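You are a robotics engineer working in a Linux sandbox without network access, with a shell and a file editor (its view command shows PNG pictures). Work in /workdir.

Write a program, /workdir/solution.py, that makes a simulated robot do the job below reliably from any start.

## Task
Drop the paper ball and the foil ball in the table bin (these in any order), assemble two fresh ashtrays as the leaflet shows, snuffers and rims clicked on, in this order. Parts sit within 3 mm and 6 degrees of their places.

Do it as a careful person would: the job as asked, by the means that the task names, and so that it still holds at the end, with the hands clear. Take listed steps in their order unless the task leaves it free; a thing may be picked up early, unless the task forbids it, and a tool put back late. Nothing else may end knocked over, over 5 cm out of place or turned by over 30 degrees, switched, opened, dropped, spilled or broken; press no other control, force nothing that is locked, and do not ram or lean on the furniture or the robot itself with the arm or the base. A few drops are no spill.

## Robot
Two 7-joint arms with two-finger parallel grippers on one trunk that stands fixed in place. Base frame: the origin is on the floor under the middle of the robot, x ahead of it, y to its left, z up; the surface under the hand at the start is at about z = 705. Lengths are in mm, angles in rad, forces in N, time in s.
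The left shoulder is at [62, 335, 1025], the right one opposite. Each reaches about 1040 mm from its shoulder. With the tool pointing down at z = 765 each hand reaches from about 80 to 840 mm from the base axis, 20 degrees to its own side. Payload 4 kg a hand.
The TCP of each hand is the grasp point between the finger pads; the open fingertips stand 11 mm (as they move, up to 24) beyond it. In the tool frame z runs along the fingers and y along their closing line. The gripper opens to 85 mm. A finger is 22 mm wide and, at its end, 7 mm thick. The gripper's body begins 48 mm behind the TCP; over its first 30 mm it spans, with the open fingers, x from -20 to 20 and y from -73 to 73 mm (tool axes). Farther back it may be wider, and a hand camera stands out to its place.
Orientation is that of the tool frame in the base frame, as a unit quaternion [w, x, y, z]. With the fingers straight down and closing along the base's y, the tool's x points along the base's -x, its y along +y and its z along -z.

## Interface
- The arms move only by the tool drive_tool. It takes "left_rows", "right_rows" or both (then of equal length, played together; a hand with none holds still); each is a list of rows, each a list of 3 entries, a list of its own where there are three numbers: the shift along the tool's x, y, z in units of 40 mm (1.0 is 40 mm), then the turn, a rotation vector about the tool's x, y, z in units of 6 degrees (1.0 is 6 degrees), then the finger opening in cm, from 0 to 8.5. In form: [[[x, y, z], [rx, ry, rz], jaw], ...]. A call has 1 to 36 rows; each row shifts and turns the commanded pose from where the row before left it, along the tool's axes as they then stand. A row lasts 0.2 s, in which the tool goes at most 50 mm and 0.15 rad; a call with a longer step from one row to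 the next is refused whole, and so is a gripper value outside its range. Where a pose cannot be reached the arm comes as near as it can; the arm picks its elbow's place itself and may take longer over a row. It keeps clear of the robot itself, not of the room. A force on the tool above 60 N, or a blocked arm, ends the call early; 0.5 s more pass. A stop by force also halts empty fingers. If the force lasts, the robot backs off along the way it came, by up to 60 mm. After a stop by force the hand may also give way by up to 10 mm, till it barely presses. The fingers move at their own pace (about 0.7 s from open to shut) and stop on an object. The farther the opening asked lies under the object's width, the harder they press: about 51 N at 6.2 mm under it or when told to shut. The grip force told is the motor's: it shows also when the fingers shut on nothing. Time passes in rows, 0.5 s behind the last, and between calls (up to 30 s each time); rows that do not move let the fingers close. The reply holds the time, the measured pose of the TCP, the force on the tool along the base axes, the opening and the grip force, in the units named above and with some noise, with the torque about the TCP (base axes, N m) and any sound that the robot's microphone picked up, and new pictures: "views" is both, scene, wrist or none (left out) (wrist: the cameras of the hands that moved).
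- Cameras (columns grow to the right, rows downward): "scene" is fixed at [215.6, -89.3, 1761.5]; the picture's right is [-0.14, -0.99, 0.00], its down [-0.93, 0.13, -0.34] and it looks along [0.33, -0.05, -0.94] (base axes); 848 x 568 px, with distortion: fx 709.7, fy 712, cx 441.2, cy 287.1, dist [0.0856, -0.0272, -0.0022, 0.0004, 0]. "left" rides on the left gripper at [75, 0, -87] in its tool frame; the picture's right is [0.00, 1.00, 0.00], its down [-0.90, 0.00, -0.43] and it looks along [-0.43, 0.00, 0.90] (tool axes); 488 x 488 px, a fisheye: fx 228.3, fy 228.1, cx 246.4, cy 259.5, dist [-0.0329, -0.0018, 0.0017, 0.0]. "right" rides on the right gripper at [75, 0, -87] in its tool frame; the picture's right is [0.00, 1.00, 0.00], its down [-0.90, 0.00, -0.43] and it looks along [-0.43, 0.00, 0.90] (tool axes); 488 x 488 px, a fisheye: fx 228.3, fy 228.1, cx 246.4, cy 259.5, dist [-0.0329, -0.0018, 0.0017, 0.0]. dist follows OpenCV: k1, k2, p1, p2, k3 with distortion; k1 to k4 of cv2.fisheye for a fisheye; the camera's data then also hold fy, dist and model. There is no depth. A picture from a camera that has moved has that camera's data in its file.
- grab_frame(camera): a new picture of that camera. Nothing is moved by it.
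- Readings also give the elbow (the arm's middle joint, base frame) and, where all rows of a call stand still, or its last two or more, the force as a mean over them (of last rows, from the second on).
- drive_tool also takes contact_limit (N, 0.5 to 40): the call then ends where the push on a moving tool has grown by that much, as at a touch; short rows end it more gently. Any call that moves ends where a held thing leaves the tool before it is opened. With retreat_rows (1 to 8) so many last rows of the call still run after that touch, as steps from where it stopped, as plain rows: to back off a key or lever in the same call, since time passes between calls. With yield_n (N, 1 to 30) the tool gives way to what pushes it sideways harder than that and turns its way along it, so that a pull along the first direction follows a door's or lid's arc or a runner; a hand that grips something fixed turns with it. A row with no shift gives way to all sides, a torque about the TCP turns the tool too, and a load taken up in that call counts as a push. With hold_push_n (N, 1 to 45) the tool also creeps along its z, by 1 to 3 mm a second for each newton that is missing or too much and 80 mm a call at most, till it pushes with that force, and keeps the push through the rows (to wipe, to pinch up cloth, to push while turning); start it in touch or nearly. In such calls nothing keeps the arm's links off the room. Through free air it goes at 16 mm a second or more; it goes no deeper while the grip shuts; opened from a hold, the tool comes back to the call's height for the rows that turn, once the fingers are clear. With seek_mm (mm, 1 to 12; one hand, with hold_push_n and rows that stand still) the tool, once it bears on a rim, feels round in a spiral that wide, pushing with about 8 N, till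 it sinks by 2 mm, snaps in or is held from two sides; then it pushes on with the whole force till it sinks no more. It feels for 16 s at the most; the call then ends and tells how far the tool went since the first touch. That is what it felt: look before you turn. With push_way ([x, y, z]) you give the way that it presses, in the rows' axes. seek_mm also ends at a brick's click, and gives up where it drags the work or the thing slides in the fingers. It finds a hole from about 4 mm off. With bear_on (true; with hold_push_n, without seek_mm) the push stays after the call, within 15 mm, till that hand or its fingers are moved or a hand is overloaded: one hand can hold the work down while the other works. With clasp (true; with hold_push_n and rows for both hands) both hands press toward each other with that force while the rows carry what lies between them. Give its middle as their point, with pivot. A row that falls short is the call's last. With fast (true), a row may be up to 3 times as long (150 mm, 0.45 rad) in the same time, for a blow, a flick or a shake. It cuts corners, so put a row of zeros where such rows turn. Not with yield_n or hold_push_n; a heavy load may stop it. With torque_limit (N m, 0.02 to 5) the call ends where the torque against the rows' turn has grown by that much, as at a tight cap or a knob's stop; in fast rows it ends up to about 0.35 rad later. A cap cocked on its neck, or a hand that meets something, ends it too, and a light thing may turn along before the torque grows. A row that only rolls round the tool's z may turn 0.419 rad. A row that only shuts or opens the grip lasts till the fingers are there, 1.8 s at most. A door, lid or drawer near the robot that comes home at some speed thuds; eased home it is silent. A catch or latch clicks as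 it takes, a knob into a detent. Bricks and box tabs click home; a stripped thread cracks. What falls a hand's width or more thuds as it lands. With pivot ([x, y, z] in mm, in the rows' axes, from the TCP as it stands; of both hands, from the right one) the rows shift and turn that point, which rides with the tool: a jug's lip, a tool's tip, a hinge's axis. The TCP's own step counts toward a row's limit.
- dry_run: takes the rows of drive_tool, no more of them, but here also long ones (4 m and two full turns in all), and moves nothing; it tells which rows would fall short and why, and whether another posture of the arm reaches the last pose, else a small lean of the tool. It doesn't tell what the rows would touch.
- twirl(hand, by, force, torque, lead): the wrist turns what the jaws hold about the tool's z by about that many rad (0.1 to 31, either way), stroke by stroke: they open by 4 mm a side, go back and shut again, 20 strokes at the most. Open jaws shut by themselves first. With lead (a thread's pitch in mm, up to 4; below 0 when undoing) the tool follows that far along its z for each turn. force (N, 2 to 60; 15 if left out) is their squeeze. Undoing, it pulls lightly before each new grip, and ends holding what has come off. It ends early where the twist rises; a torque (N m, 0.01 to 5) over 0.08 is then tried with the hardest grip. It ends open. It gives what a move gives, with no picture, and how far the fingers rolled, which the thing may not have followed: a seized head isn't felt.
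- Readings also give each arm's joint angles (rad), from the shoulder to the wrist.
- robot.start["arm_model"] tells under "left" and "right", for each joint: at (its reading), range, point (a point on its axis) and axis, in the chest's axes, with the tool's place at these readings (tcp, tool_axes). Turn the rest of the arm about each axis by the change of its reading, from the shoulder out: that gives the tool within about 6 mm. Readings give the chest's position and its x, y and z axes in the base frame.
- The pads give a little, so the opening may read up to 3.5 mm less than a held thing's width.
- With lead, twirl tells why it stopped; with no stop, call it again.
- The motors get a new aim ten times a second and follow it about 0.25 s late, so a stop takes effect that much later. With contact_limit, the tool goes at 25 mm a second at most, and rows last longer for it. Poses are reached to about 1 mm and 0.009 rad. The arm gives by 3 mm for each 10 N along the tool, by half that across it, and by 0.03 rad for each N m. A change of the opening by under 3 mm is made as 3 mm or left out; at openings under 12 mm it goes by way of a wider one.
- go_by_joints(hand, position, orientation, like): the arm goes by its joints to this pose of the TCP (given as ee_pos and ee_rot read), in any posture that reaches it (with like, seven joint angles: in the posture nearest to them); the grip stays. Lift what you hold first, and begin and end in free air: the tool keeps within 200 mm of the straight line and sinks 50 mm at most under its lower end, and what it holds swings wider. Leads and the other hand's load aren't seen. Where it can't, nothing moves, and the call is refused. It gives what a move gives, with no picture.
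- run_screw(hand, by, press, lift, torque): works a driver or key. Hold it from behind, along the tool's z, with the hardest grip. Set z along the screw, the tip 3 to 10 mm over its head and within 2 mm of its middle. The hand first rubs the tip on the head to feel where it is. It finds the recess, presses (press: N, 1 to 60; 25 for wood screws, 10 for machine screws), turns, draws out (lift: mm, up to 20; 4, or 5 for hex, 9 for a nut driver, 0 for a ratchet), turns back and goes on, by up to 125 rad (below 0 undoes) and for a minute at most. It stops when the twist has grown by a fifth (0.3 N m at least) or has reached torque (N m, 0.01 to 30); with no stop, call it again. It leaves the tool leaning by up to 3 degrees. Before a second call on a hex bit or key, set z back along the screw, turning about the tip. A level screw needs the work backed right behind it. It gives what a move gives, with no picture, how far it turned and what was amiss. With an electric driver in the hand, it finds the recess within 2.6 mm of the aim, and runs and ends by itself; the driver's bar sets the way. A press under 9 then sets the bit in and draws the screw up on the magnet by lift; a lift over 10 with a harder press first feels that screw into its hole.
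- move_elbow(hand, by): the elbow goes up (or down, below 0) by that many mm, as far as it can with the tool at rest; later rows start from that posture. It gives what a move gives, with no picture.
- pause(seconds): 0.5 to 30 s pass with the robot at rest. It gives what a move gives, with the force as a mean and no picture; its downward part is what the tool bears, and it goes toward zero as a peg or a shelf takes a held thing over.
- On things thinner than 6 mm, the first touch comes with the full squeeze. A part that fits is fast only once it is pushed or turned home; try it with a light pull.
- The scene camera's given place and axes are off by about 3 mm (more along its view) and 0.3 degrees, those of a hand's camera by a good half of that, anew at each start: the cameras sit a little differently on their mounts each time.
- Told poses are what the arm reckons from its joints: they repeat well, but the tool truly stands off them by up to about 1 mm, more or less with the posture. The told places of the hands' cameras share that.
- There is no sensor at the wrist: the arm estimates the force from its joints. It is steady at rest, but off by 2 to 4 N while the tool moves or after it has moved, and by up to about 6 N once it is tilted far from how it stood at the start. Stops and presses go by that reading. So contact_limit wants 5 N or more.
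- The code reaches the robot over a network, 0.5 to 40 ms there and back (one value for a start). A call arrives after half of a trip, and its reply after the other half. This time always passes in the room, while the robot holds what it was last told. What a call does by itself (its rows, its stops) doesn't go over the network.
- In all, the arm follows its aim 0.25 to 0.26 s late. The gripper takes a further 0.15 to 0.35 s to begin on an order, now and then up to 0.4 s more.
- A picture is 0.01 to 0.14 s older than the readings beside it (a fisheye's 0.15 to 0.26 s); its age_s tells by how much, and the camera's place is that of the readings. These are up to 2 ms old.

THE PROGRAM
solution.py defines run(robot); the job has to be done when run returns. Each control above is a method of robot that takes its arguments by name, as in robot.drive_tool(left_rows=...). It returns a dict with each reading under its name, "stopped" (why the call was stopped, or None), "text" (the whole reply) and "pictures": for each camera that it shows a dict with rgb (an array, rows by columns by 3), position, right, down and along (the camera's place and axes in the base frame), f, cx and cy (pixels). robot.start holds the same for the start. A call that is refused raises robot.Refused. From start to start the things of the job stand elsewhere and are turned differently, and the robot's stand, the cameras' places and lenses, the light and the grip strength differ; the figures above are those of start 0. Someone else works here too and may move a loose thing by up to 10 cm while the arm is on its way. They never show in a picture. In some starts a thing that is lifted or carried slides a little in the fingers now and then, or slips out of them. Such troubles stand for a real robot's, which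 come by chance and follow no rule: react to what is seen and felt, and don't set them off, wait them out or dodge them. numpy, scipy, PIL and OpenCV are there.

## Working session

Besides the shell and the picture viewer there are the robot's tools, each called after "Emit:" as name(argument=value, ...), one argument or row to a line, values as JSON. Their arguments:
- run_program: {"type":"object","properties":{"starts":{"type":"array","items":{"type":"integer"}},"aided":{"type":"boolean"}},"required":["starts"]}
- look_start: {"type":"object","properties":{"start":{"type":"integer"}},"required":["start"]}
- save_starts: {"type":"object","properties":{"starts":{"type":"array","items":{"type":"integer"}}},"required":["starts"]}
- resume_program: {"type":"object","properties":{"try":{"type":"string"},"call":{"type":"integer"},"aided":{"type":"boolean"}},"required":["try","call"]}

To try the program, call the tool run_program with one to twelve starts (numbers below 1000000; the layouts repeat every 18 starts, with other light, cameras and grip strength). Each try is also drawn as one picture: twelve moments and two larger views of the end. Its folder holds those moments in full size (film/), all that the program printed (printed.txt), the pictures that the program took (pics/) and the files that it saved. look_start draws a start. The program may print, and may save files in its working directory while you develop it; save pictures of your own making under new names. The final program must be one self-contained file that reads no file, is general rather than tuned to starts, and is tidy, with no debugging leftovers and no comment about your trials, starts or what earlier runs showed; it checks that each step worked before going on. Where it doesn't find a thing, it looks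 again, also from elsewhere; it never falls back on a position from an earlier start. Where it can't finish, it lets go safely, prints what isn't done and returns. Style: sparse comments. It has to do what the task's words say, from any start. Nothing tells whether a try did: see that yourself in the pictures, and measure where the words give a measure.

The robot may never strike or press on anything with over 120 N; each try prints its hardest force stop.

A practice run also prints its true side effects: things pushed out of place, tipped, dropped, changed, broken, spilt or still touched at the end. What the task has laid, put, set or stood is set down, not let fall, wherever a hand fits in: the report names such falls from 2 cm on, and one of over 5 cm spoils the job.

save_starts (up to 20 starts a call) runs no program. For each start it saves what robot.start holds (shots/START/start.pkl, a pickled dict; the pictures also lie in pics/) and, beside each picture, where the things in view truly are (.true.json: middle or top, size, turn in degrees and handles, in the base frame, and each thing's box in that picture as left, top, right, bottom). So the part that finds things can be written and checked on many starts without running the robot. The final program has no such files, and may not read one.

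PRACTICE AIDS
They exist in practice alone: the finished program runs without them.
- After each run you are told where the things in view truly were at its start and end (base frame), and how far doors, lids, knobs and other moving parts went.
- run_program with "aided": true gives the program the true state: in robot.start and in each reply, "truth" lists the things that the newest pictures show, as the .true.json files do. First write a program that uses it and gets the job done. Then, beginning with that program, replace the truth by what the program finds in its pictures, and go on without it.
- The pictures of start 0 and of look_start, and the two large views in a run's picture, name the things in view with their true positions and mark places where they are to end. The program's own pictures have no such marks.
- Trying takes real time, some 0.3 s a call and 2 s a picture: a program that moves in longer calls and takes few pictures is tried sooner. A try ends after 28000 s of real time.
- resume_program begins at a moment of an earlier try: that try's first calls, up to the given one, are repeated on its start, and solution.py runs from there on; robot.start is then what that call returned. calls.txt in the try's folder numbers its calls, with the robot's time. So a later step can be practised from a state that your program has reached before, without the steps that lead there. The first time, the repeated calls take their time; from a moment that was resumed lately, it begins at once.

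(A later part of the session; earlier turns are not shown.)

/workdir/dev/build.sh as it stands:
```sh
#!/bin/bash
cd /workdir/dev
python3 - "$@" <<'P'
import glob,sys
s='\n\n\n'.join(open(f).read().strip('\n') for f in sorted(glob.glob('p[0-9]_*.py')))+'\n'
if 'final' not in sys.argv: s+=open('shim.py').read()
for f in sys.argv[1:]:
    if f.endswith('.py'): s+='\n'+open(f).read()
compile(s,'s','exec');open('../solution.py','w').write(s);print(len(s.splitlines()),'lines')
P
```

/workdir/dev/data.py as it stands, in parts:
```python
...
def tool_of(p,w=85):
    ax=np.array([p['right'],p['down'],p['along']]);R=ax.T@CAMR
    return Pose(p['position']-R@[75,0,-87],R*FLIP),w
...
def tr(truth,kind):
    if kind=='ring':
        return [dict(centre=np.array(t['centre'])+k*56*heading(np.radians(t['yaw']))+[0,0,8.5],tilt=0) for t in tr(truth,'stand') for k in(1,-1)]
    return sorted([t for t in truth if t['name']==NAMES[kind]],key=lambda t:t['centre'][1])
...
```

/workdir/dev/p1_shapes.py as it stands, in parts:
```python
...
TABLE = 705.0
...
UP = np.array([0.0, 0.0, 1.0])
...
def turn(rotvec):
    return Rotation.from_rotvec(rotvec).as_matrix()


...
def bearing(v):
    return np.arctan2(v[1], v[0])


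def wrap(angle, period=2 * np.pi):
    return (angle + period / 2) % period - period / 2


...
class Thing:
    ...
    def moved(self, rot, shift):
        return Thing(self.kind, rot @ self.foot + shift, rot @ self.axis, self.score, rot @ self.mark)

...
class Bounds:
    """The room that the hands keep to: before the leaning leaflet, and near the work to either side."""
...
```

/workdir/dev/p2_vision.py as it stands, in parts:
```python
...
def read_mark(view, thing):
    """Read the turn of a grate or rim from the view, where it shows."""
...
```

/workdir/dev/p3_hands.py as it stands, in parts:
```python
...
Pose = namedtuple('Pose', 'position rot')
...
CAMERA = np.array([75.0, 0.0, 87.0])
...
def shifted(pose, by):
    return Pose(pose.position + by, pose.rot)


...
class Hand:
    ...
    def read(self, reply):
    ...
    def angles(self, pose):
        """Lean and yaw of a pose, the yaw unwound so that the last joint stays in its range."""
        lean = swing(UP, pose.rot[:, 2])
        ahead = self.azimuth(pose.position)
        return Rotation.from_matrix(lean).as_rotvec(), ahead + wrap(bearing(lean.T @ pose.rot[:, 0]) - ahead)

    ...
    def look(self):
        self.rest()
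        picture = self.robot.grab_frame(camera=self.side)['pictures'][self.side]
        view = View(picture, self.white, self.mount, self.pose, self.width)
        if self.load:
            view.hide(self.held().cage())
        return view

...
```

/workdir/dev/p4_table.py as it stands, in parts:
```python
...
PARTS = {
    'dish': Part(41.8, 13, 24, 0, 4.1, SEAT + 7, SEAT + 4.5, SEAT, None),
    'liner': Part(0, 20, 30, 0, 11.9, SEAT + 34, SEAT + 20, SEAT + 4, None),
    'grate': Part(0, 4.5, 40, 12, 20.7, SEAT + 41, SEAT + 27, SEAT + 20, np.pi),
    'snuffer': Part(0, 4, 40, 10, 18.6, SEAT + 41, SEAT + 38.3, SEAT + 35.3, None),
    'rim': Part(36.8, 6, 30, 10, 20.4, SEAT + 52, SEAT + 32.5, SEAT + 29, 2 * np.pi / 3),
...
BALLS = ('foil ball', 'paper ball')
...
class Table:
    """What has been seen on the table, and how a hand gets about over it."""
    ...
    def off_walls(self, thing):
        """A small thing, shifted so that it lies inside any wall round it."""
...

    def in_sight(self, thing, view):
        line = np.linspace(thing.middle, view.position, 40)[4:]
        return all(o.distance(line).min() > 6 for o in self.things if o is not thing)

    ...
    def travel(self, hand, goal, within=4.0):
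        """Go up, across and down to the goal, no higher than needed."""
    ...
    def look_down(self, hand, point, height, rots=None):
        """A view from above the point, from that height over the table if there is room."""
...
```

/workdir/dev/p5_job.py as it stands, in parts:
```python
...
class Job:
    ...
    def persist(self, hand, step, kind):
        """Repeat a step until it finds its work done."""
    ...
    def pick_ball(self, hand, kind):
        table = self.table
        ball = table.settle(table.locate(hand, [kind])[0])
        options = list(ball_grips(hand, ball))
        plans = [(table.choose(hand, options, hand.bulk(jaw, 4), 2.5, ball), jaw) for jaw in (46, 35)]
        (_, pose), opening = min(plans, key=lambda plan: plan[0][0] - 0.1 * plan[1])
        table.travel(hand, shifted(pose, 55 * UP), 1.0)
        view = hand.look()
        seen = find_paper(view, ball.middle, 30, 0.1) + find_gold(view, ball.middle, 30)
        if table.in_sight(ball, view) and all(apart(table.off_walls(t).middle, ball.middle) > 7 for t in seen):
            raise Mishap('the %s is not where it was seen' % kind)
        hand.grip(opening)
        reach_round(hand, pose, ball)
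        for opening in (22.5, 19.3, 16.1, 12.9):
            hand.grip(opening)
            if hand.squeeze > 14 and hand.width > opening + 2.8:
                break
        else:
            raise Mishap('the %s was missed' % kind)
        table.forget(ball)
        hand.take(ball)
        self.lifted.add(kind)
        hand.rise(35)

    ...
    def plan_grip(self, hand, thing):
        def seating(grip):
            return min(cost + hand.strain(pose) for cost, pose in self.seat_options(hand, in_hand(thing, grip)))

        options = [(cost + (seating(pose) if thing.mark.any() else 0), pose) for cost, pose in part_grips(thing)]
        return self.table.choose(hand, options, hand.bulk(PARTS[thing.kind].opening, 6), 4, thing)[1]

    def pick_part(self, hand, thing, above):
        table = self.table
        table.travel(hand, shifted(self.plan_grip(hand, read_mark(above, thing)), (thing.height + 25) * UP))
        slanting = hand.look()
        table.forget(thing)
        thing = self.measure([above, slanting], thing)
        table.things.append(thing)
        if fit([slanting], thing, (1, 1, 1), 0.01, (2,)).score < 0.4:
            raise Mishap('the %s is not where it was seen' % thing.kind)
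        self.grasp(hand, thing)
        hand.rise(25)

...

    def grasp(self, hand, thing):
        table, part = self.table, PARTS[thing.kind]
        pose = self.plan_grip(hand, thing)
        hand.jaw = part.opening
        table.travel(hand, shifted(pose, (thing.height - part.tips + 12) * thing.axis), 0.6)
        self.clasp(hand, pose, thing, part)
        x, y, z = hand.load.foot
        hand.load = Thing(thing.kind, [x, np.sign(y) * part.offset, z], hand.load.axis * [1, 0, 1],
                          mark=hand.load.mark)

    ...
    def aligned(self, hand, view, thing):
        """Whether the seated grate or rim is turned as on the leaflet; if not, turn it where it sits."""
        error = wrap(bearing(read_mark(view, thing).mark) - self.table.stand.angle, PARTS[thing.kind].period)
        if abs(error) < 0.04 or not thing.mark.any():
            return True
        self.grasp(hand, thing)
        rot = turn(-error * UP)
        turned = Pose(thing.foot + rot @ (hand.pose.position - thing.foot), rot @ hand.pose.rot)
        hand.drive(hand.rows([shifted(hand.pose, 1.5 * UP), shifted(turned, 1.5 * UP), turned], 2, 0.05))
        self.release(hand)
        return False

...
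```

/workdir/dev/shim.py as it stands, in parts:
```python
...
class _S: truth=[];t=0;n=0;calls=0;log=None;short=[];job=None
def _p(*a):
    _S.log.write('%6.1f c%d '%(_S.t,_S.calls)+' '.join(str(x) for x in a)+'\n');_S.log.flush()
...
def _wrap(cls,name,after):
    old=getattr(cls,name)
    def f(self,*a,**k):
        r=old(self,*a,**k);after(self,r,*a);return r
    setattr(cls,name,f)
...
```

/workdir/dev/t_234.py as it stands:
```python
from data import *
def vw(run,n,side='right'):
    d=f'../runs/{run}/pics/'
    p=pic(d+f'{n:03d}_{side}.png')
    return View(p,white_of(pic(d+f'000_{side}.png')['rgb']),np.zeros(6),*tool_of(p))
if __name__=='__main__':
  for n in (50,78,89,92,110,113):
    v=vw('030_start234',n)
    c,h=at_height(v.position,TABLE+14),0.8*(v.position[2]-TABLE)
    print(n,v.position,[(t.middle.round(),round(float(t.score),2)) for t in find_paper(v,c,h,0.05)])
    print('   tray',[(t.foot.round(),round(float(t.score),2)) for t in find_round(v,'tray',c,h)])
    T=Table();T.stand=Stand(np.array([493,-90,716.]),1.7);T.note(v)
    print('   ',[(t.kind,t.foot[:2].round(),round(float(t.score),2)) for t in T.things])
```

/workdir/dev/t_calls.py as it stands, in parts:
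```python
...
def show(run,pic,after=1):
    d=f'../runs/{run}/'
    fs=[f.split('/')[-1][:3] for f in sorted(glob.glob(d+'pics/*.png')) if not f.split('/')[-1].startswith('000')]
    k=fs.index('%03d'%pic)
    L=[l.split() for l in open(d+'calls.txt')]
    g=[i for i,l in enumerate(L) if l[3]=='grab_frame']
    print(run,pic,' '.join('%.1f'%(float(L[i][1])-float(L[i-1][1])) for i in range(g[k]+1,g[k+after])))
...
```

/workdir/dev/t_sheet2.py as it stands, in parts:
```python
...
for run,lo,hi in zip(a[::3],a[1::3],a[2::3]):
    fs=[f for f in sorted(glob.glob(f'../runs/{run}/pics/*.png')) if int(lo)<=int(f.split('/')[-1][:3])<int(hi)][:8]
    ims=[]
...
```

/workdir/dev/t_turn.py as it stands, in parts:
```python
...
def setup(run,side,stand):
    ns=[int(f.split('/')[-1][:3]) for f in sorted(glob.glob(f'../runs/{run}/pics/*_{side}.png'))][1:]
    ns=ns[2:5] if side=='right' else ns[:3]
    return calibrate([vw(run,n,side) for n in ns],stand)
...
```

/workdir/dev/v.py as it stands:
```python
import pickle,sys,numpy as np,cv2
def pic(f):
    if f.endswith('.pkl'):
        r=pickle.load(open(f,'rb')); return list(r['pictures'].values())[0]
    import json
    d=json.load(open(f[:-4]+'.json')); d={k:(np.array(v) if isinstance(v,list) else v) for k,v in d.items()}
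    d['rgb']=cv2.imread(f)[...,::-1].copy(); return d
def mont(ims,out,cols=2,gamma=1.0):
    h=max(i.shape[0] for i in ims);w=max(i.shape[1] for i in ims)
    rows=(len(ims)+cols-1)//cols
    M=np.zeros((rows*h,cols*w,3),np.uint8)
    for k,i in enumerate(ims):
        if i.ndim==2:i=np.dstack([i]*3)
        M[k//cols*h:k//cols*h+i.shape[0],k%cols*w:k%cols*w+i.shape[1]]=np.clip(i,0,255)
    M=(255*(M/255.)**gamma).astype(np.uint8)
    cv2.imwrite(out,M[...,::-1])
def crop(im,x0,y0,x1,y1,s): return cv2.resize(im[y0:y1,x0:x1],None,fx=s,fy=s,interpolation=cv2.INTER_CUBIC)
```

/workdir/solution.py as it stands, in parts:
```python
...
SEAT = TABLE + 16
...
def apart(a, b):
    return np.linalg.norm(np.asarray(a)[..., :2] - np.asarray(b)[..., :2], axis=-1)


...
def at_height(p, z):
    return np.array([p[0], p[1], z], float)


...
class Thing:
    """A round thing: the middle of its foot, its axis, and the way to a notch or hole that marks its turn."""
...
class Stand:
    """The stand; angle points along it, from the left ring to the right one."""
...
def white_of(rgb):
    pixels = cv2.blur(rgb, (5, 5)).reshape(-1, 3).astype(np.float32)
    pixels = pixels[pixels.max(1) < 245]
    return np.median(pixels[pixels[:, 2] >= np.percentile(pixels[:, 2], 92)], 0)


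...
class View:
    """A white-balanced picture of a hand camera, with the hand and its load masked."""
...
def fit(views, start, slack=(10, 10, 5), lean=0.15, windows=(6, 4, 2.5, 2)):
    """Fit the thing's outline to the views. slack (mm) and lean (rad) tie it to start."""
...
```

```bash
cd /workdir/dev && sed -n 157,177p ../solution.py; for f in ../runs/0{16,17,21,22,23,24,25,27,29}_*/log.txt; do grep -A4 "aligned False rim" $f | grep "feel\|MISHAP\| grip" | cut -c1-130 | sed "s/^/${f:8:12} /"; done | head -50
cat > t_269.py <<'EOF'
from t_turn import *
run='032_start269'
for side,lo in (('right',344),('left',378)):
    mount,stand=setup(run,side,Stand(np.array([557,-52.]),np.radians(-88)))
    print(side,'stand',stand.middle,np.degrees(stand.angle))
    ns=[int(f.split('/')[-1][:3]) for f in sorted(glob.glob(f'../runs/{run}/pics/*_{side}.png'))][-2:]
    for n in ns:
        v=vw(run,n,side);v=View(v.picture,white_of(pic(f'../runs/{run}/pics/000_{side}.png')['rgb']),mount,*tool_of(v.picture))
        r=stand.rings[side=='right'].foot
        s=fit([v],Thing('snuffer',at_height(r,755)),(5,5,0.1),0.002,(4,2.5,2))
        d=fit([v],Thing('seated dish' if n==ns[0] else 'rim',at_height(r,SEAT+28*(n!=ns[0]))),(10,10,1),0.002)
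        print(n,'ring',r[:2],'snuffer',s.foot[:2],'off %.1f sc %.2f'%(apart(s.foot,r),s.score),d.kind,'off %.1f'%apart(d.foot,r))
EOF
python3 t_269.py
```

```text
def tip_reach(opening):
    return float(np.interp(opening, [0, 20, 30, 45, 65, 85], [23.7, 23.8, 23.2, 21.5, 17.4, 11]))


def hand_blocks(opening):
    """The hand in its tool frame, as blocks between two rectangles (x0, x1, y0, y1, z); the pads first."""
    e, h = tip_reach(opening), opening / 2
    finger = [((-11, 11, h, h + 7.5, e), (-11, 11, h, h + 7.5, e - 38)),
              ((-9, 9, h + 7, h + 12, e - 7), (-11, 11, h + 7, h + 13, e - 38)),
              ((-14, 14, h, h + 14, e - 38), (-14, 14, h, h + 29, e - 45)),
              ((-14, 14, h + 18, h + 29, e - 45), (-14, 14, 55, 66 + h / 5, -63 - h / 3)),
              ((-19, 19, h, h + 12, e - 48), (-20, 20, 6, 20, -80))]
    blocks = [[(x0, x1, s * y0, s * y1, z) for x0, x1, y0, y1, z in b] for b in finger for s in (1, -1)]
    return blocks + [((-20, 20, -25, 25, -48), (-20, 20, -42, 42, -80)),
                     ((-32, 32, -38, 38, -96), (-40, 40, -40, 40, -180)),
                     ((-45, 45, -45, 45, -180), (-45, 45, -45, 45, -310)),
                     ((-57, -33, -17, 17, -80), (-57, -33, -17, 17, -120)),
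                     ((62, 84, -16, 16, -80), (72, 97, -16, 16, -104)),
                     ((35, 78, -46, 46, -145), (35, 78, -46, 46, -178))]


right stand [557.85 -51.01 721.  ] -87.67217208601815
355 ring [ 560.12 -106.96] snuffer [ 561.93 -106.42] off 1.9 sc 0.72 seated dish off 1.1
366 ring [ 560.12 -106.96] snuffer [ 562.16 -107.18] off 2.0 sc 1.00 rim off 1.5
left stand [557.43 -51.28 721.  ] -87.5468343787763
389 ring [555.04   4.67] snuffer [556.89   3.95] off 2.0 sc 0.72 seated dish off 1.2
400 ring [555.04   4.67] snuffer [556.59   3.92] off 1.7 sc 1.00 rim off 1.2sed: -e expression #1, char 18: unknown option to 's'
sed: -e expression #1, char 18: unknown option to 's'
sed: -e expression #1, char 18: unknown option to 's'
sed: -e expression #1, char 18: unknown option to 's'
sed: -e expression #1, char 18: unknown option to 's'
sed: -e expression #1, char 18: unknown option to 's'
sed: -e expression #1, char 18: unknown option to 's'
sed: -e expression #1, char 18: unknown option to 's'
sed: -e expression #1, char 18: unknown option to 's'
sed: -e expression #1, char 18: unknown option to 's'
sed: -e expression #1, char 18: unknown option to 's'
sed: -e expression #1, char 18: unknown option to 's'
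sed: -e expression #1, char 18: unknown option to 's'
sed: -e expression #1, char 18: unknown option to 's'
sed: -e expression #1, char 18: unknown option to 's'
sed: -e expression #1, char 18: unknown option to 's'
sed: -e expression #1, char 18: unknown option to 's'
sed: -e expression #1, char 18: unknown option to 's'
sed: -e expression #1, char 18: unknown option to 's'
```

```bash
cd /workdir/dev && for f in ../runs/0{16,17,21,22,23,24,25,27,29}_*/log.txt; do grep -A3 "aligned False rim" $f | grep "feel\|MISHAP\| grip\|choose" | cut -c14-125 | tr '\n' ' ' | sed "s#^#${f:8:12} #;s#\$#\n#"; done | cut -c1-420 | head -30
```

```text
(no output)
```

```bash
cd /workdir/dev && cat > t_snap.py <<'EOF'
from data import *
R=[]
for d in sorted(sum((glob.glob(f'../runs/{r}_*') for r in '016 017 021 022 023 024 025 027 029'.split()),[])):
    done=set()
    for f in sorted(glob.glob(d+'/v*_place_part.pkl')):
        D=pickle.load(open(f,'rb'))
        if not D['load'] or D['load'][0]!='grate' or D['side'] in done: continue
        done.add(D['side'])
        L=Thing(*D['load']);P=Pose(*D['pose']);H=L.moved(P.rot,P.position)
        T=[q for q in tr(D['truth'],'grate') if apart(q['centre'],H.middle)<8]
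        if T and L.mark.any(): R.append((np.degrees(bearing(L.mark))%180,wrap(T[0]['yaw']-np.degrees(bearing(H.mark)),180)))
R=np.array(sorted(R))
for a in sorted(set(np.round(R[:,0]).astype(int))):
    print(a,np.round(R[np.round(R[:,0])==a,1],1)[:10])
EOF
python3 t_snap.py
```

```text
1 [-0.4 -0.4  0.6  0.5]
2 [ 0.  -0.2  0.5 -0.1]
3 [-0.3 -0.5 -0.9  0.3 -1.9 -0.4 -2.3 -0.3]
5 [-4.1 -0.4]
6 [-1.   0.7]
7 [ 0.6  0.3  0.2 -0.3]
9 [-0.2 -0.1 -0.6 -0.1  0.1 -7.5  0.2]
10 [ 0.2 -0.1 -0.5 -0.  -0.4  0.  -0.1  0.2  0.2 -0.6]
11 [-0.4 -0.7 -0.7]
12 [-0.7]
13 [0.3]
20 [ 0.3  3.9 -0.1  0.1]
21 [-0.2]
22 [-0.4  0.4 -0.2  0.2 -0.4 -0.4]
27 [0.3]
28 [0.2 0.3]
135 [0.5 0. ]
138 [-0.2]
140 [0.6]
148 [-1.2]
150 [-3.1]
160 [ 0.5 -0.1 -0.7 -0.2]
167 [ 0.1  0.4 -0.2  0.2]
168 [-0.1]
169 [ 2.7  4.4  0.  -0.4  0.3 -0.5 -0.3]
170 [-0.1  0.7 -0.  -0.3  0.   0.3  0.2 -0.3 -0.4  0.1]
171 [ 3.8 -0.   7.1 -0.3 -0.   0.  -0.   0.3 -0.1  0.1]
172 [ 0.3  0.   0.   5.9 -0.3 -0.2  1. ]
173 [ 0.8  0.8  0.3 -0.1 -0.  -0.1 -0.3  0.5]
174 [-0.5  0.2  0.3  4.9]
176 [-0.]
177 [0.]
178 [0.1]
179 [ 0.4 -0.   0.1 -0. ]
```

```bash
cd /workdir/dev && python3 - <<'EOF'
def sub(f,old,new):
    s=open(f).read();assert s.count(old)==1,(f,old);open(f,'w').write(s.replace(old,new))
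sub('p4_table.py',"""    def in_sight(self, thing, view):
        line = np.linspace(thing.middle, view.position, 40)[4:]""","""    def in_sight(self, thing, eye):
        line = np.linspace(thing.middle, eye, 40)[4:]""")
sub('p5_job.py',"""        if table.in_sight(ball, view) and all(apart(table.off_walls(t).middle, ball.middle) > 7 for t in seen):
""","""        if table.in_sight(ball, view.position) and all(apart(table.off_walls(t).middle, ball.middle) > 7 for t in seen):
""")
sub('p5_job.py',"""    def pick_part(self, hand, thing, above):
        table = self.table
        table.travel(hand, shifted(self.plan_grip(hand, read_mark(above, thing)), (thing.height + 25) * UP))
        slanting = hand.look()
""","""    def slanting_view(self, hand, thing):
        \"\"\"A view from just over the grip, or from the far side if something would hide the part from there.\"\"\"
        table, pose = self.table, shifted(self.plan_grip(hand, thing), (thing.height + 25) * UP)
        eye = pose.position + pose.rot @ CAMERA
        opposite = at_height(thing.middle + 0.8 * (thing.middle - eye), TABLE + 180)
        if not table.in_sight(thing, eye) and table.in_sight(thing, opposite):
            return table.look_down(hand, opposite, 180, [(0, pose.rot)])
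        table.travel(hand, pose)
        return hand.look()

    def pick_part(self, hand, thing, above):
        table = self.table
        slanting = self.slanting_view(hand, read_mark(above, thing))
""")
sub('p5_job.py',"""    def grasp(self, hand, thing):""","""    def grasp(self, hand, thing, narrower=0):""")
sub('p5_job.py',"""        hand.jaw = part.opening
""","""        hand.jaw = part.opening - narrower
""")
sub('p5_job.py',"""        if abs(error) < 0.04 or not thing.mark.any():
            return True
        self.grasp(hand, thing)
""","""        if abs(error) < 0.04 + 0.01 * min(len(hand.failed), 3) or not thing.mark.any():
            return True
        self.grasp(hand, thing, 4)  # there is little room beside the snuffer
        hand.failed += hand.chosen  # a further turn takes another grip
""")
EOF
cat > mkresume.py <<'EOF'
from t_turn import *
run,side,kind,picno=sys.argv[1:5];st=list(map(float,sys.argv[5:8]));nsteps=int(sys.argv[8])
M={s:setup(run,s,Stand(np.array(st[:2]),np.radians(st[2]))) for s in('right','left')}
W={s:white_of(pic(f'../runs/{run}/pics/000_{s}.png')['rgb']) for s in M}
fs=[f.split('/')[-1][:3] for f in sorted(glob.glob(f'../runs/{run}/pics/*.png')) if not f.split('/')[-1].startswith('000')]
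g=[l.split()[0] for l in open(f'../runs/{run}/calls.txt') if 'grab_frame' in l]
print('call',int(g[fs.index(picno)])-1)
open('x_res.py','w').write(f'''
def _run(robot):
    job=Job(robot);T=job.table
    M={ {s:M[s][0].tolist() for s in M} };W={ {s:np.array(W[s]).tolist() for s in M} }
    for h in job.hands: h.mount=np.array(M[h.side]);h.white=np.array(W[h.side],np.float32)
    T.stand=Stand(np.array({M[side][1].middle.tolist()}),{M[side][1].angle});T.bounds=Bounds(T.stand.middle[0]+285,T.stand.middle[1])
    steps=[(job.right,job.bin_ball,k) for k in BALLS]+[(h,job.fit_part,k) for k in PARTS for h in (job.right,job.left)]
    while (steps[0][0].side,steps[0][2])!=('{side}','{kind}'):
        h,_,k=steps.pop(0)
        if k in PARTS:T.built[h.side].append(k)
    h=steps[0][0]
    {sys.argv[9] if len(sys.argv)>9 else 'pass'}
    for s in steps[:{nsteps}]: job.persist(*s)
_rel=Job.release
def _tell(h,w):
    r=h.robot.grab_frame(camera=h.side)
    _p('  >>',w,'hand yaw %.1f'%np.degrees(h.angles(h.pose)[1]),h.pose.position,np.array(_S.last[h.side+'_joint angles']),'F',_S.last[h.side+'_ft_force'],[(q['name'][-5:],q['yaw'],q['tilt'],q['centre']) for q in _S.truth if apart(q['centre'],h.pose.position)<45 and q['name'][-4:] in('rate','iner',' rim')])
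def _r(J,h):
    _tell(h,'turned');_rel(J,h);_tell(h,'released')
Job.release=_r
_wrap(Job,'grasp',lambda J,r,h,*a:_tell(h,'grasped'))
''')
EOF
python3 mkresume.py 032_start257 left grate 263 573 -100 -90 2 "T.expect(Thing('grate',T.seat('left',741)));T.things+=[Thing('bin',[714,-351,705],score=.99),Thing('snuffer',[633,-358,713],score=.9),Thing('bowl',[748,-497,705],score=.9)]" && ./build.sh x_res.py
```

```text
call 226
1663 lines
```

Emit:
resume_program(
  try="032_start257",
  call=226,
  aided=true,
)

```text
start 257: the program ran to its end; ended at 326 s after 0 calls; force stops 0; side effects: none; picture: runs/033_start257/film.png
truly, at the start (base frame, mm): paper ball middle [742.0, -91.0, 720.0], turned -90.0 degrees; table bin middle [734.0, -297.0, 755.0], turned -88.0 degrees; foil ball middle [756.0, -136.0, 720.0], turned 127.0 degrees; ashtray stand middle [573.0, -100.0, 716.0], turned -90.0 degrees; steel dish middle [490.0, 102.0, 730.0], turned -90.0 degrees; black liner middle [641.0, 121.0, 731.0], turned 162.0 degrees; steel grate middle [608.0, 290.0, 720.0], turned -5.0 degrees; steel dish middle [493.0, -315.0, 730.0], turned 20.0 degrees; black liner middle [617.0, -271.0, 731.0], turned 86.0 degrees; steel grate middle [608.0, -434.0, 720.0], turned -90.0 degrees; brass snuffer middle [461.0, 174.0, 722.0], turned -117.0 degrees; notched rim middle [489.0, 263.0, 720.0], turned -160.0 degrees; brass snuffer middle [633.0, -358.0, 722.0], turned -22.0 degrees; notched rim middle [463.0, -496.0, 718.0], turned -123.0 degrees; green parts board middle [548.0, 168.0, 709.0], turned -90.0 degrees; green parts board middle [548.0, -368.0, 709.0], turned -90.0 degrees
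truly, at the end (base frame, mm): paper ball middle [743.0, -344.0, 721.0], turned 20.0 degrees; table bin middle [714.0, -351.0, 755.0], turned -88.0 degrees; foil ball middle [687.0, -361.0, 720.0], turned 33.0 degrees; ashtray stand middle [573.0, -100.0, 716.0], turned -90.0 degrees; steel dish middle [573.0, -45.0, 738.0], turned 179.0 degrees; black liner middle [573.0, -46.0, 743.0], turned 82.0 degrees; steel grate middle [574.0, -45.0, 748.0], turned -86.0 degrees; steel dish middle [573.0, -155.0, 738.0], turned 69.0 degrees; black liner middle [573.0, -156.0, 743.0], turned 174.0 degrees; steel grate middle [573.0, -155.0, 748.0], turned 90.0 degrees; brass snuffer middle [461.0, 174.0, 722.0], turned -117.0 degrees; notched rim middle [489.0, 263.0, 720.0], turned -160.0 degrees; brass snuffer middle [633.0, -358.0, 722.0], turned -22.0 degrees; notched rim middle [463.0, -496.0, 718.0], turned -123.0 degrees; green parts board middle [548.0, 168.0, 709.0], turned -90.0 degrees; shallow used ashtray middle [742.0, -117.0, 717.0], turned -90.0 degrees
~~~^^^^^^^^^^^^^^^
  File "solution.py", line 669, in __init__
    self.white = white_of(robot.start['pictures'][side]['rgb'])
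                          ~~~~~~~~~~~~~~~~~~~~~~~^^^^^^
KeyError: 'left'
```

```bash
cd /workdir/dev && sed -i "s/^    job=Job(robot);T=job.table/    robot.start=dict(robot.start,pictures={{s:dict(rgb=np.full((488,488,3),128,np.uint8)) for s in('left','right')}})\n    job=Job(robot);T=job.table/" mkresume.py && python3 mkresume.py 032_start257 left grate 263 573 -100 -90 2 "T.expect(Thing('grate',T.seat('left',741)));T.things+=[Thing('bin',[714,-351,705],score=.99),Thing('snuffer',[633,-358,713],score=.9),Thing('bowl',[748,-497,705],score=.9)]" && ./build.sh x_res.py
```

```text
call 226
1664 lines
```

Emit:
resume_program(
  try="032_start257",
  call=226,
  aided=true,
)

```text
start 257: the program ran to its end; ended at 387 s after 51 calls; force stops 0; side effects: none; picture: runs/034_start257/film.png
truly, at the start (base frame, mm): paper ball middle [742.0, -91.0, 720.0], turned -90.0 degrees; table bin middle [734.0, -297.0, 755.0], turned -88.0 degrees; foil ball middle [756.0, -136.0, 720.0], turned 127.0 degrees; ashtray stand middle [573.0, -100.0, 716.0], turned -90.0 degrees; steel dish middle [490.0, 102.0, 730.0], turned -90.0 degrees; black liner middle [641.0, 121.0, 731.0], turned 162.0 degrees; steel grate middle [608.0, 290.0, 720.0], turned -5.0 degrees; steel dish middle [493.0, -315.0, 730.0], turned 20.0 degrees; black liner middle [617.0, -271.0, 731.0], turned 86.0 degrees; steel grate middle [608.0, -434.0, 720.0], turned -90.0 degrees; brass snuffer middle [461.0, 174.0, 722.0], turned -117.0 degrees; notched rim middle [489.0, 263.0, 720.0], turned -160.0 degrees; brass snuffer middle [633.0, -358.0, 722.0], turned -22.0 degrees; notched rim middle [463.0, -496.0, 718.0], turned -123.0 degrees; green parts board middle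 [548.0, 168.0, 709.0], turned -90.0 degrees; green parts board middle [548.0, -368.0, 709.0], turned -90.0 degrees
truly, at the end (base frame, mm): paper ball middle [743.0, -344.0, 721.0], turned 20.0 degrees; table bin middle [714.0, -351.0, 755.0], turned -88.0 degrees; foil ball middle [687.0, -361.0, 720.0], turned 33.0 degrees; ashtray stand middle [573.0, -100.0, 716.0], turned -90.0 degrees; steel dish middle [573.0, -45.0, 738.0], turned 179.0 degrees; black liner middle [572.0, -46.0, 743.0], turned 82.0 degrees; steel grate middle [572.0, -46.0, 748.0], turned -87.0 degrees; steel dish middle [573.0, -155.0, 738.0], turned 69.0 degrees; black liner middle [574.0, -155.0, 743.0], turned 175.0 degrees; steel grate middle [574.0, -155.0, 748.0], turned 90.0 degrees; brass snuffer middle [461.0, 174.0, 722.0], turned -117.0 degrees; notched rim middle [489.0, 263.0, 720.0], turned -160.0 degrees; brass snuffer middle [574.0, -155.0, 764.0], turned 54.0 degrees; notched rim middle [463.0, -496.0, 718.0], turned -123.0 degrees; green parts board middle [548.0, 168.0, 709.0], turned -90.0 degrees; green parts board middle [548.0, -368.0, 709.0], turned -90.0 degrees
339 turn grate
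```

```bash
cd /workdir && cut -c1-260 runs/034_*/log.txt | head -70
```

```text
 328.0 c3  look 1 finish_part left [572.2 -43.1 902.5] yaw -50 twist -0.26 [ 0.5  0.8 -0.2  1.4  0.2  0.9  0.1]
 328.0 c3 seated grate [572.5 -44.6 748. ] tilt 0.0 sc 0.96 ERR [-1.5  0.4 -0. ] true tilt 0 yaw -86.0
 328.0 c3  choose plan_grip cost 130.0 [572.5 -44.6 769.3] [ -0.   0.   0. -80.]
 333.8 c7  feel False [572.3 -44.3 769.3] left [-0.2  0.3  0. ] F [-0.7 -0.4  0.4] None
 335.5 c8  grip 12.0 21.1 48.7
 335.5 c9   >> grasped hand yaw -79.9 [572.3 -44.3 769.2] [ 0.5  1.1 -0.3  1.   0.3  1.1  0.6] F [-1.0, -0.2, 0.4] [('liner', 82.0, 0, [573.0, -46.0, 743.0]), ('grate', -85.0, 0, [572.0, -46.0, 748.0])]
 336.9 c11   >> turned hand yaw -84.2 [572.3 -44.3 769.2] [ 0.5  1.1 -0.3  1.   0.3  1.1  0.7] F [-0.6, -0.6, 0.5] [('liner', 82.0, 0, [572.0, -46.0, 743.0]), ('grate', -87.0, 0, [572.0, -46.0, 748.0])]
 338.4 c12  grip 29.1 29.1 0.1
 339.1 c14   >> released hand yaw -84.2 [572.5 -44.4 804.7] [ 0.5  1.  -0.3  1.   0.3  1.1  0.7] F [-0.5, -1.8, -0.4] [('liner', 82.0, 0, [572.0, -46.0, 743.0]), ('grate', -87.0, 0, [572.0, -46.0, 748.0])]
 339.1 c14 aligned False grate [572.5 -44.6 748. ] tilt 0.0 sc 0.96 yaw -85.5 ERR [ 0.5  1.4 -0. ] true tilt 0 yaw -87.0
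 342.9 c17  look 2 finish_part left [570.9 -42.9 902.4] yaw -50 twist -0.27 [ 0.5  0.8 -0.2  1.4  0.2  0.9  0.1]
 342.9 c17 seated grate [572.5 -44.7 748. ] tilt 0.0 sc 0.95 ERR [ 0.5  1.3 -0. ] true tilt 0 yaw -87.0
 342.9 c17 aligned True grate [572.5 -44.7 748. ] tilt 0.0 sc 0.95 yaw -87.2 ERR [ 0.5  1.3 -0. ] true tilt 0 yaw -87.0
 345.6 c18 DONE left grate cpu 1 

 348.6 c21  look 3 locate right [ 630.2 -358.6  889.7] yaw 0 twist 0.04 [-0.3  0.8 -0.3  1.6  0.3  0.8 -0.2]
 348.6 c21 located snuffer [ 632.4 -359.   718. ] tilt 0.0 sc 0.98 ERR [-0.6 -1.  -4. ] true tilt 0 yaw -22.0
 348.6 c21  choose plan_grip cost 18.1 [ 632.4 -359.   740.8] [-0. -0.  0. 10.]
 350.8 c24  look 4 slanting_view right [ 570.8 -370.9  885.4] yaw 10 twist 0.29 [-0.4  0.7 -0.4  1.8  0.4  0.7 -0.1]
 350.8 c24 measured snuffer [ 632.2 -359.1  722. ] tilt 0.0 sc 1.00 ERR [-0.8 -1.1 -0. ] true tilt 0 yaw -22.0
 350.8 c24  choose plan_grip cost 17.3 [ 632.2 -359.1  740.8] [-0. -0.  0. 10.]
 356.0 c27  feel False [ 631.5 -359.2  740.7] left [-0.7 -0.1 -0.1] F [ 1.1 -1.   0.6] None
 357.9 c28  grip 10.0 18.9 46.2
 357.9 c29   >> grasped hand yaw 10.1 [ 632.  -358.4  740.6] [-0.2  1.  -0.4  1.4  0.4  0.9 -0. ] F [1.0, -1.1, 0.6] []
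 358.6 c30  choose place_part cost 44.6 [ 572.7 -155.7  783.9] [-0.1  0.   0.  90. ]
 362.7 c33  look 5 place_part right [ 573.4 -167.8  884.6] yaw 90 twist 1.39 [-0.2  0.9 -0.7  1.5  0.7  1.   0.9]
 362.7 c33 load [  0.6   0.  -27.7] [-0.1  0. ] snuffer [ 573.6 -239.9  779.3] tilt 0.3 sc 0.79 ERR [ 0.6 -0.9  0.3] true tilt 1 yaw 56.0
 362.7 c33 seat [ 573.  -156.   721.1] loadx 1 [0.  1.  0.1] angle -90.2
 367.6 c37  feel True [ 573.7 -156.7  784. ] left [ 0.6 -0.3  8. ] F [1.9 0.3 1.8] foot 756.3
 367.6 c38   >> turned hand yaw 89.5 [ 573.7 -156.7  784. ] [-0.1  1.  -0.7  1.5  0.7  1.   0.7] F [1.9, 0.3, 1.8] [('liner', 174.0, 0, [574.0, -155.0, 743.0]), ('grate', 90.0, 0, [574.0, -155.0, 748.0])]
 369.5 c39  grip 26.9 26.9 0.1
 370.2 c41   >> released hand yaw 89.5 [ 573.1 -156.3  819.1] [-0.1  0.9 -0.7  1.4  0.7  1.   0.8] F [1.8, -1.1, 1.2] [('liner', 174.0, 0, [574.0, -155.0, 743.0]), ('grate', 90.0, 0, [574.0, -155.0, 748.0])]
 374.4 c44  look 6 finish_part right [ 570.9 -158.4  899.6] yaw 30 twist 0.22 [-0.   0.7 -0.5  1.7  0.4  0.8 -0.2]
 374.4 c44 seated snuffer [ 572.8 -156.1  765.3] tilt 0.0 sc 0.80 ERR [-1.2 -1.1  0.3] true tilt 0 yaw 55.0
 374.4 c44 aligned True grate [ 572.8 -156.1  748. ] tilt 0.0 sc 0.00 yaw -90.0 ERR [-1.2 -1.1 -0. ] true tilt 0 yaw 90.0
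 378.9 c46  feel True [ 573.8 -156.1  798.2] left [1.  0.  8.2] F [ 0.  -0.5  1.6] None
 380.2 c47  push 12 [574.0, -155.8, 797.8] [-1.9 -2.2 12.5]
 381.5 c48  push 20 [574.2, -156.0, 797.6] [-3.7 -2.4 20.8]
 382.8 c49  push 28 [574.2, -156.0, 796.6] [-7.2 -4.4 28.3]
 382.8 c49 HEARD snap {'hold_push_n': 28}
 386.9 c51 DONE right snuffer cpu 2 
```

```bash
cd /workdir/dev && python3 mkresume.py 032_start260 right rim 397 379 -99 -91 1 "T.expect(Thing('rim',T.seat('right',750)))" && cat > x_rimturn.py <<'EOF'
_rm=read_mark;_todo=[4,-4,4,-4]
def read_mark(v,t):
    t=_rm(v,t)
    if _sys._getframe(1).f_code.co_name=='aligned' and _todo:
        t.mark=turn(UP*np.radians(1.5*_todo.pop(0)))@t.mark
    return t
EOF
./build.sh x_res.py x_rimturn.py
```

```text
call 353
1671 lines
```

Emit:
resume_program(
  try="032_start260",
  call=353,
  aided=true,
)

```text
start 260: the program ran to its end; ended at 590 s after 80 calls; force stops 0; side effects: none; picture: runs/035_start260/film.png
truly, at the start (base frame, mm): paper ball middle [530.0, -96.0, 720.0], turned -91.0 degrees; table bin middle [588.0, -285.0, 755.0], turned -90.0 degrees; foil ball middle [506.0, -161.0, 720.0], turned -104.0 degrees; ashtray stand middle [379.0, -99.0, 716.0], turned -91.0 degrees; steel dish middle [340.0, 102.0, 730.0], turned -90.0 degrees; black liner middle [458.0, 102.0, 731.0], turned -90.0 degrees; steel grate middle [489.0, 213.0, 720.0], turned -143.0 degrees; steel dish middle [335.0, -285.0, 730.0], turned -15.0 degrees; black liner middle [458.0, -302.0, 731.0], turned -90.0 degrees; steel grate middle [458.0, -434.0, 720.0], turned -90.0 degrees; brass snuffer middle [402.0, 168.0, 722.0], turned 180.0 degrees; notched rim middle [343.0, 234.0, 720.0],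 turned 180.0 degrees; brass snuffer middle [402.0, -368.0, 722.0], turned -180.0 degrees; notched rim middle [343.0, -434.0, 720.0], turned 180.0 degrees; paper tissue middle [625.0, 160.0, 706.0], its own corners [[709.0, 264.0, 706.0], [521.0, 245.0, 705.0], [541.0, 56.0, 706.0], [729.0, 75.0, 706.0]], 100% lying open; green parts board middle [398.0, 168.0, 709.0], turned -90.0 degrees
truly, at the end (base frame, mm): paper ball middle [557.0, -283.0, 718.0], turned -87.0 degrees; table bin middle [588.0, -285.0, 755.0], turned -90.0 degrees; foil ball middle [599.0, -306.0, 721.0], turned 71.0 degrees; ashtray stand middle [379.0, -99.0, 716.0], turned -91.0 degrees; steel dish middle [380.0, -44.0, 738.0], turned -171.0 degrees; black liner middle [380.0, -45.0, 743.0], turned -160.0 degrees; steel grate middle [380.0, -44.0, 748.0], turned 89.0 degrees; steel dish middle [378.0, -156.0, 738.0], turned 36.0 degrees; black liner middle [378.0, -157.0, 743.0], turned -1.0 degrees; steel grate middle [377.0, -156.0, 748.0], turned 87.0 degrees; brass snuffer middle [380.0, -45.0, 764.0], turned 110.0 degrees; notched rim middle [343.0, 234.0, 720.0], turned 180.0 degrees; brass snuffer middle [378.0, -157.0, 764.0], turned -101.0 degrees; notched rim middle [378.0, -156.0, 757.0], turned -90.0 degrees; green parts board middle [398.0, 168.0, 709.0], turned -90.0 degrees; green parts board middle [398.0, -368.0, 709.0], turned -90.0 degrees
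511 turn rim; 526 turn rim; 542 turn rim; 557 turn rim; 571 turn rim
```

```bash
cd /workdir && grep -v "look\|seated" runs/035_*/log.txt | sed 's/\[ *-\?[0-9]\.[0-9 ].*\] F/F/' | cut -c1-190 | head -60
```

```text
 500.2 c3  choose plan_grip cost 88.3 [ 384.3 -119.3  779.8] [ -0.   0.   0. -10.]
 506.1 c6  feel False [ 384.3 -119.5  779.2] left F [ 2.3 -0.8  1.2] None
 507.6 c7  grip 10.0 20.0 43.4
 507.6 c8   >> grasped hand yaw -9.8 [ 384.3 -119.1  779.3] F [2.3, 1.2, 1.4] [('liner', 0.0, 0, [377.0, -156.0, 743.0]), ('grate', 88.0, 0, [377.0, -156.0, 748.0]), ('d rim', -93.0, 0, [378
 509.0 c10   >> turned hand yaw -13.6 [ 386.3 -119.6  779.7] F [2.3, 1.5, 1.3] [('liner', -1.0, 0, [377.0, -156.0, 743.0]), ('grate', 88.0, 0, [377.0, -156.0, 748.0]), ('d rim', -97.0, 0, [3
 510.5 c11  grip 28.0 28.0 0.0
 511.2 c13   >> released hand yaw -13.6 [ 386.7 -120.3  814.8] F [0.7, -0.7, 1.0] [('liner', -1.0, 0, [377.0, -157.0, 743.0]), ('grate', 88.0, 0, [377.0, -157.0, 748.0]), ('d rim', -96.0, 0,
 511.2 c13 aligned False rim [ 377.9 -155.6  757.5] tilt 0.0 sc 0.66 yaw 32.6 ERR [ 0.9  0.4 -0.5] true tilt 0 yaw -96.0
 514.9 c16  choose plan_grip cost 162.5 [ 349.2 -132.5  779.8] [-0.  0.  0. 50.]
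 520.9 c20  feel False [ 348.7 -132.1  779.7] left F [ 2.4 -0.1  1.6] None
 522.4 c21  grip 10.0 20.5 41.0
 522.4 c22   >> grasped hand yaw 49.9 [ 349.1 -131.7  780. ] F [3.4, 1.4, 2.1] [('liner', -1.0, 0, [377.0, -157.0, 743.0]), ('grate', 88.0, 0, [377.0, -157.0, 748.0]), ('d rim', -97.0, 0, [3
 524.1 c24   >> turned hand yaw 60.8 [ 345.4 -137.8  780.1] F [4.8, 0.3, 2.0] [('liner', -1.0, 0, [377.0, -157.0, 743.0]), ('grate', 87.0, 0, [377.0, -157.0, 748.0]), ('d rim', -86.0, 0, [37
 525.7 c25  grip 28.5 28.5 0.0
 526.4 c27   >> released hand yaw 60.9 [ 344.9 -138.   815.1] F [3.1, 0.7, 0.6] [('liner', -1.0, 0, [378.0, -157.0, 743.0]), ('grate', 87.0, 0, [377.0, -157.0, 748.0]), ('d rim', -86.0, 0, [
 526.4 c27 aligned False rim [ 377.3 -156.2  757.5] tilt 0.0 sc 0.63 yaw 17.4 ERR [-0.7 -0.2 -0.5] true tilt 0 yaw -86.0
 529.7 c30  choose plan_grip cost 228.9 [ 341.5 -150.3  779.8] [-0.  0.  0. 80.]
 536.0 c34  feel False [ 341.4 -151.2  779. ] left F [2.  0.1 0.6] None
 537.6 c35  grip 10.0 20.5 42.6
 537.6 c36   >> grasped hand yaw 80.3 [ 341.2 -148.8  779.1] F [1.4, 2.6, 0.7] [('liner', -1.0, 0, [378.0, -157.0, 743.0]), ('grate', 87.0, 0, [377.0, -157.0, 748.0]), ('d rim', -87.0, 0, [3
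 539.5 c38   >> turned hand yaw 68.4 [ 343.7 -141.7  779.4] F [-0.9, 4.0, 1.5] [('liner', -2.0, 0, [378.0, -157.0, 743.0]), ('grate', 87.0, 0, [378.0, -157.0, 748.0]), ('d rim', -99.0, 0, [3
 541.0 c39  grip 28.5 28.0 0.0
 541.7 c41   >> released hand yaw 68.4 [ 343.4 -143.3  815. ] F [2.9, 0.3, 2.5] [('liner', -3.0, 0, [379.0, -156.0, 743.0]), ('grate', 86.0, 0, [378.0, -156.0, 748.0]), ('d rim', -98.0, 0, [
 541.7 c41 aligned False rim [ 377.7 -156.7  757.5] tilt 0.0 sc 0.66 yaw 40.6 ERR [-0.3 -0.7 -0.5] true tilt 0 yaw -98.0
 545.0 c44  choose plan_grip cost 296.3 [ 360.1 -124.2  779.8] [-0.  0.  0. 30.]
 551.0 c48  feel False [ 359.9 -124.9  779.4] left F [ 1.5 -1.   1.1] None
 552.8 c49  grip 10.0 20.5 41.3
 552.8 c50   >> grasped hand yaw 30.0 [ 359.8 -123.7  780.3] F [1.7, 2.3, 3.5] [('liner', -3.0, 0, [379.0, -156.0, 743.0]), ('grate', 86.0, 0, [378.0, -156.0, 748.0]), ('d rim', -99.0, 0, [3
 554.7 c52   >> turned hand yaw 44.2 [ 352.3 -129.1  780.5] F [1.6, 4.3, 3.2] [('liner', -3.0, 0, [378.0, -157.0, 743.0]), ('grate', 86.0, 0, [378.0, -156.0, 748.0]), ('d rim', -84.0, 0, [37
 556.0 c53  grip 28.5 28.5 0.0
 556.7 c55   >> released hand yaw 44.2 [ 352.8 -129.5  815.6] F [1.4, 1.7, 0.6] [('liner', -3.0, 0, [379.0, -157.0, 743.0]), ('grate', 86.0, 0, [378.0, -156.0, 748.0]), ('d rim', -85.0, 0, [
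 556.7 c55 aligned False rim [ 378.5 -156.1  757.5] tilt 0.0 sc 0.66 yaw 15.1 ERR [ 0.5 -0.1 -0.5] true tilt 0 yaw -85.0
 559.8 c58  choose plan_grip cost 365.5 [ 401.9 -128.2  779.8] [ -0.   0.   0. -40.]
 565.6 c60  feel False [ 402.  -128.5  779.3] left F [1.  1.5 0.5] None
 567.2 c61  grip 10.0 20.0 40.2
 567.2 c62   >> grasped hand yaw -40.0 [ 401.9 -128.1  779.4] F [1.0, 3.4, 0.9] [('liner', -2.0, 0, [378.0, -157.0, 743.0]), ('grate', 86.0, 0, [378.0, -156.0, 748.0]), ('d rim', -85.0, 0, [
 568.7 c64   >> turned hand yaw -46.2 [ 404.9 -130.8  779.7] F [0.7, 2.5, 0.9] [('liner', -2.0, 0, [378.0, -157.0, 743.0]), ('grate', 87.0, 0, [378.0, -156.0, 748.0]), ('d rim', -91.0, 0, [3
 570.2 c65  grip 28.0 28.0 0.1
 571.1 c67   >> released hand yaw -46.2 [ 404.7 -130.9  815.1] F [-0.9, -1.0, 0.4] [('liner', -1.0, 0, [377.0, -157.0, 743.0]), ('grate', 87.0, 0, [377.0, -157.0, 748.0]), ('d rim', -91.0, 0
 571.1 c67 aligned False rim [ 378.3 -156.4  757.5] tilt 0.0 sc 0.64 yaw 35.4 ERR [ 0.3  0.6 -0.5] true tilt 0 yaw -91.0
 575.6 c70 aligned True rim [ 377.8 -156.7  757.5] tilt 0.0 sc 0.69 yaw 29.9 ERR [-0.2  0.3 -0.5] true tilt 0 yaw -91.0
 575.6 c70  choose press cost 39.3 [ 377.8 -156.7  791. ] [-0.  0.  0. 20.]
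 580.8 c74  feel True [ 377.7 -156.8  783.7] left F [1.2 0.4 2.3] None
 582.1 c75  push 12 [378.0, -156.4, 783.4] [-0.3 -0.2 11.3]
 583.9 c76  push 20 [378.0, -156.5, 780.5] [ 0.8  0.  17.7]
 585.2 c77  push 28 [378.1, -155.6, 783.6] [-2.2 -0.9 27.3]
 586.5 c78  push 36 [378.0, -155.8, 782.3] [-4.2 -0.9 35.1]
 586.5 c78 HEARD snap {'hold_push_n': 36}
 587.4 c79 STOP stopped in row 3 (right hand): the held thing left the tool; the commanded pose is now the measured one
 590.1 c80 DONE right rim cpu 4 
```

```bash
cd /workdir/dev && sed -i 's/0.04 + 0.01 \* min(len(hand.failed), 3)/0.04 + 0.01 * min(len(hand.failed), 2)/' p5_job.py && python3 mkresume.py 030_start234 right "foil ball" 047 493 -90 -81 2 "T.survey(h,130,-90)" && cat > x_side.py <<'EOF'
_st=Table.small_things
Table.small_things=lambda T,v,c,h:[t for t in _st(T,v,c,h) if apart(t.middle,v.position)>25]
EOF
./build.sh x_res.py x_side.py
```

```text
call 36
1667 lines
```

Emit:
resume_program(
  try="030_start234",
  call=36,
  aided=true,
)

```text
start 234: the program ran to its end; ended at 141 s after 59 calls; force stops 0; side effects: none; picture: runs/036_start234/film.png
truly, at the start (base frame, mm): paper ball middle [677.0, -50.0, 720.0], turned -92.0 degrees; table bin middle [683.0, -288.0, 755.0], turned -87.0 degrees; foil ball middle [643.0, -178.0, 716.0], turned -17.0 degrees; ashtray stand middle [493.0, -90.0, 716.0], turned -81.0 degrees; steel dish middle [436.0, 141.0, 730.0], turned -92.0 degrees; black liner middle [577.0, 154.0, 731.0], turned 0.0 degrees; steel grate middle [558.0, 269.0, 720.0], turned -92.0 degrees; steel dish middle [440.0, -302.0, 730.0], turned -90.0 degrees; black liner middle [558.0, -302.0, 731.0], turned -90.0 degrees; steel grate middle [558.0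, -434.0, 720.0], turned -90.0 degrees; brass snuffer middle [515.0, 87.0, 722.0], turned 88.0 degrees; notched rim middle [443.0, 273.0, 720.0], turned 178.0 degrees; brass snuffer middle [517.0, -513.0, 714.0], turned -4.0 degrees; notched rim middle [443.0, -434.0, 720.0], turned 180.0 degrees; green parts board middle [498.0, -368.0, 709.0], turned -90.0 degrees; ashtray middle [698.0, -497.0, 724.0], turned -166.0 degrees
truly, at the end (base frame, mm): paper ball middle [686.0, -293.0, 721.0], turned -145.0 degrees; table bin middle [683.0, -288.0, 755.0], turned -87.0 degrees; foil ball middle [701.0, -313.0, 719.0], turned 5.0 degrees; ashtray stand middle [493.0, -90.0, 716.0], turned -81.0 degrees; steel dish middle [436.0, 141.0, 730.0], turned -92.0 degrees; black liner middle [577.0, 154.0, 731.0], turned 0.0 degrees; steel grate middle [558.0, 269.0, 720.0], turned -92.0 degrees; steel dish middle [440.0, -302.0, 730.0], turned -90.0 degrees; black liner middle [558.0, -302.0, 731.0], turned -90.0 degrees; steel grate middle [558.0, -434.0, 720.0], turned -90.0 degrees; brass snuffer middle [515.0, 87.0, 722.0], turned 88.0 degrees; notched rim middle [443.0, 273.0, 720.0], turned 178.0 degrees; brass snuffer middle [517.0, -513.0, 714.0], turned -4.0 degrees; notched rim middle [443.0, -434.0, 720.0], turned 180.0 degrees; green parts board middle [498.0, -368.0, 709.0], turned -90.0 degrees; paper scrap middle [704.0, -487.0, 715.0], its own corners [[711.0, -467.0, 717.0], [683.0, -483.0, 709.0], [698.0, -504.0, 710.0], [721.0, -488.0, 710.0]], 100% lying open
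```

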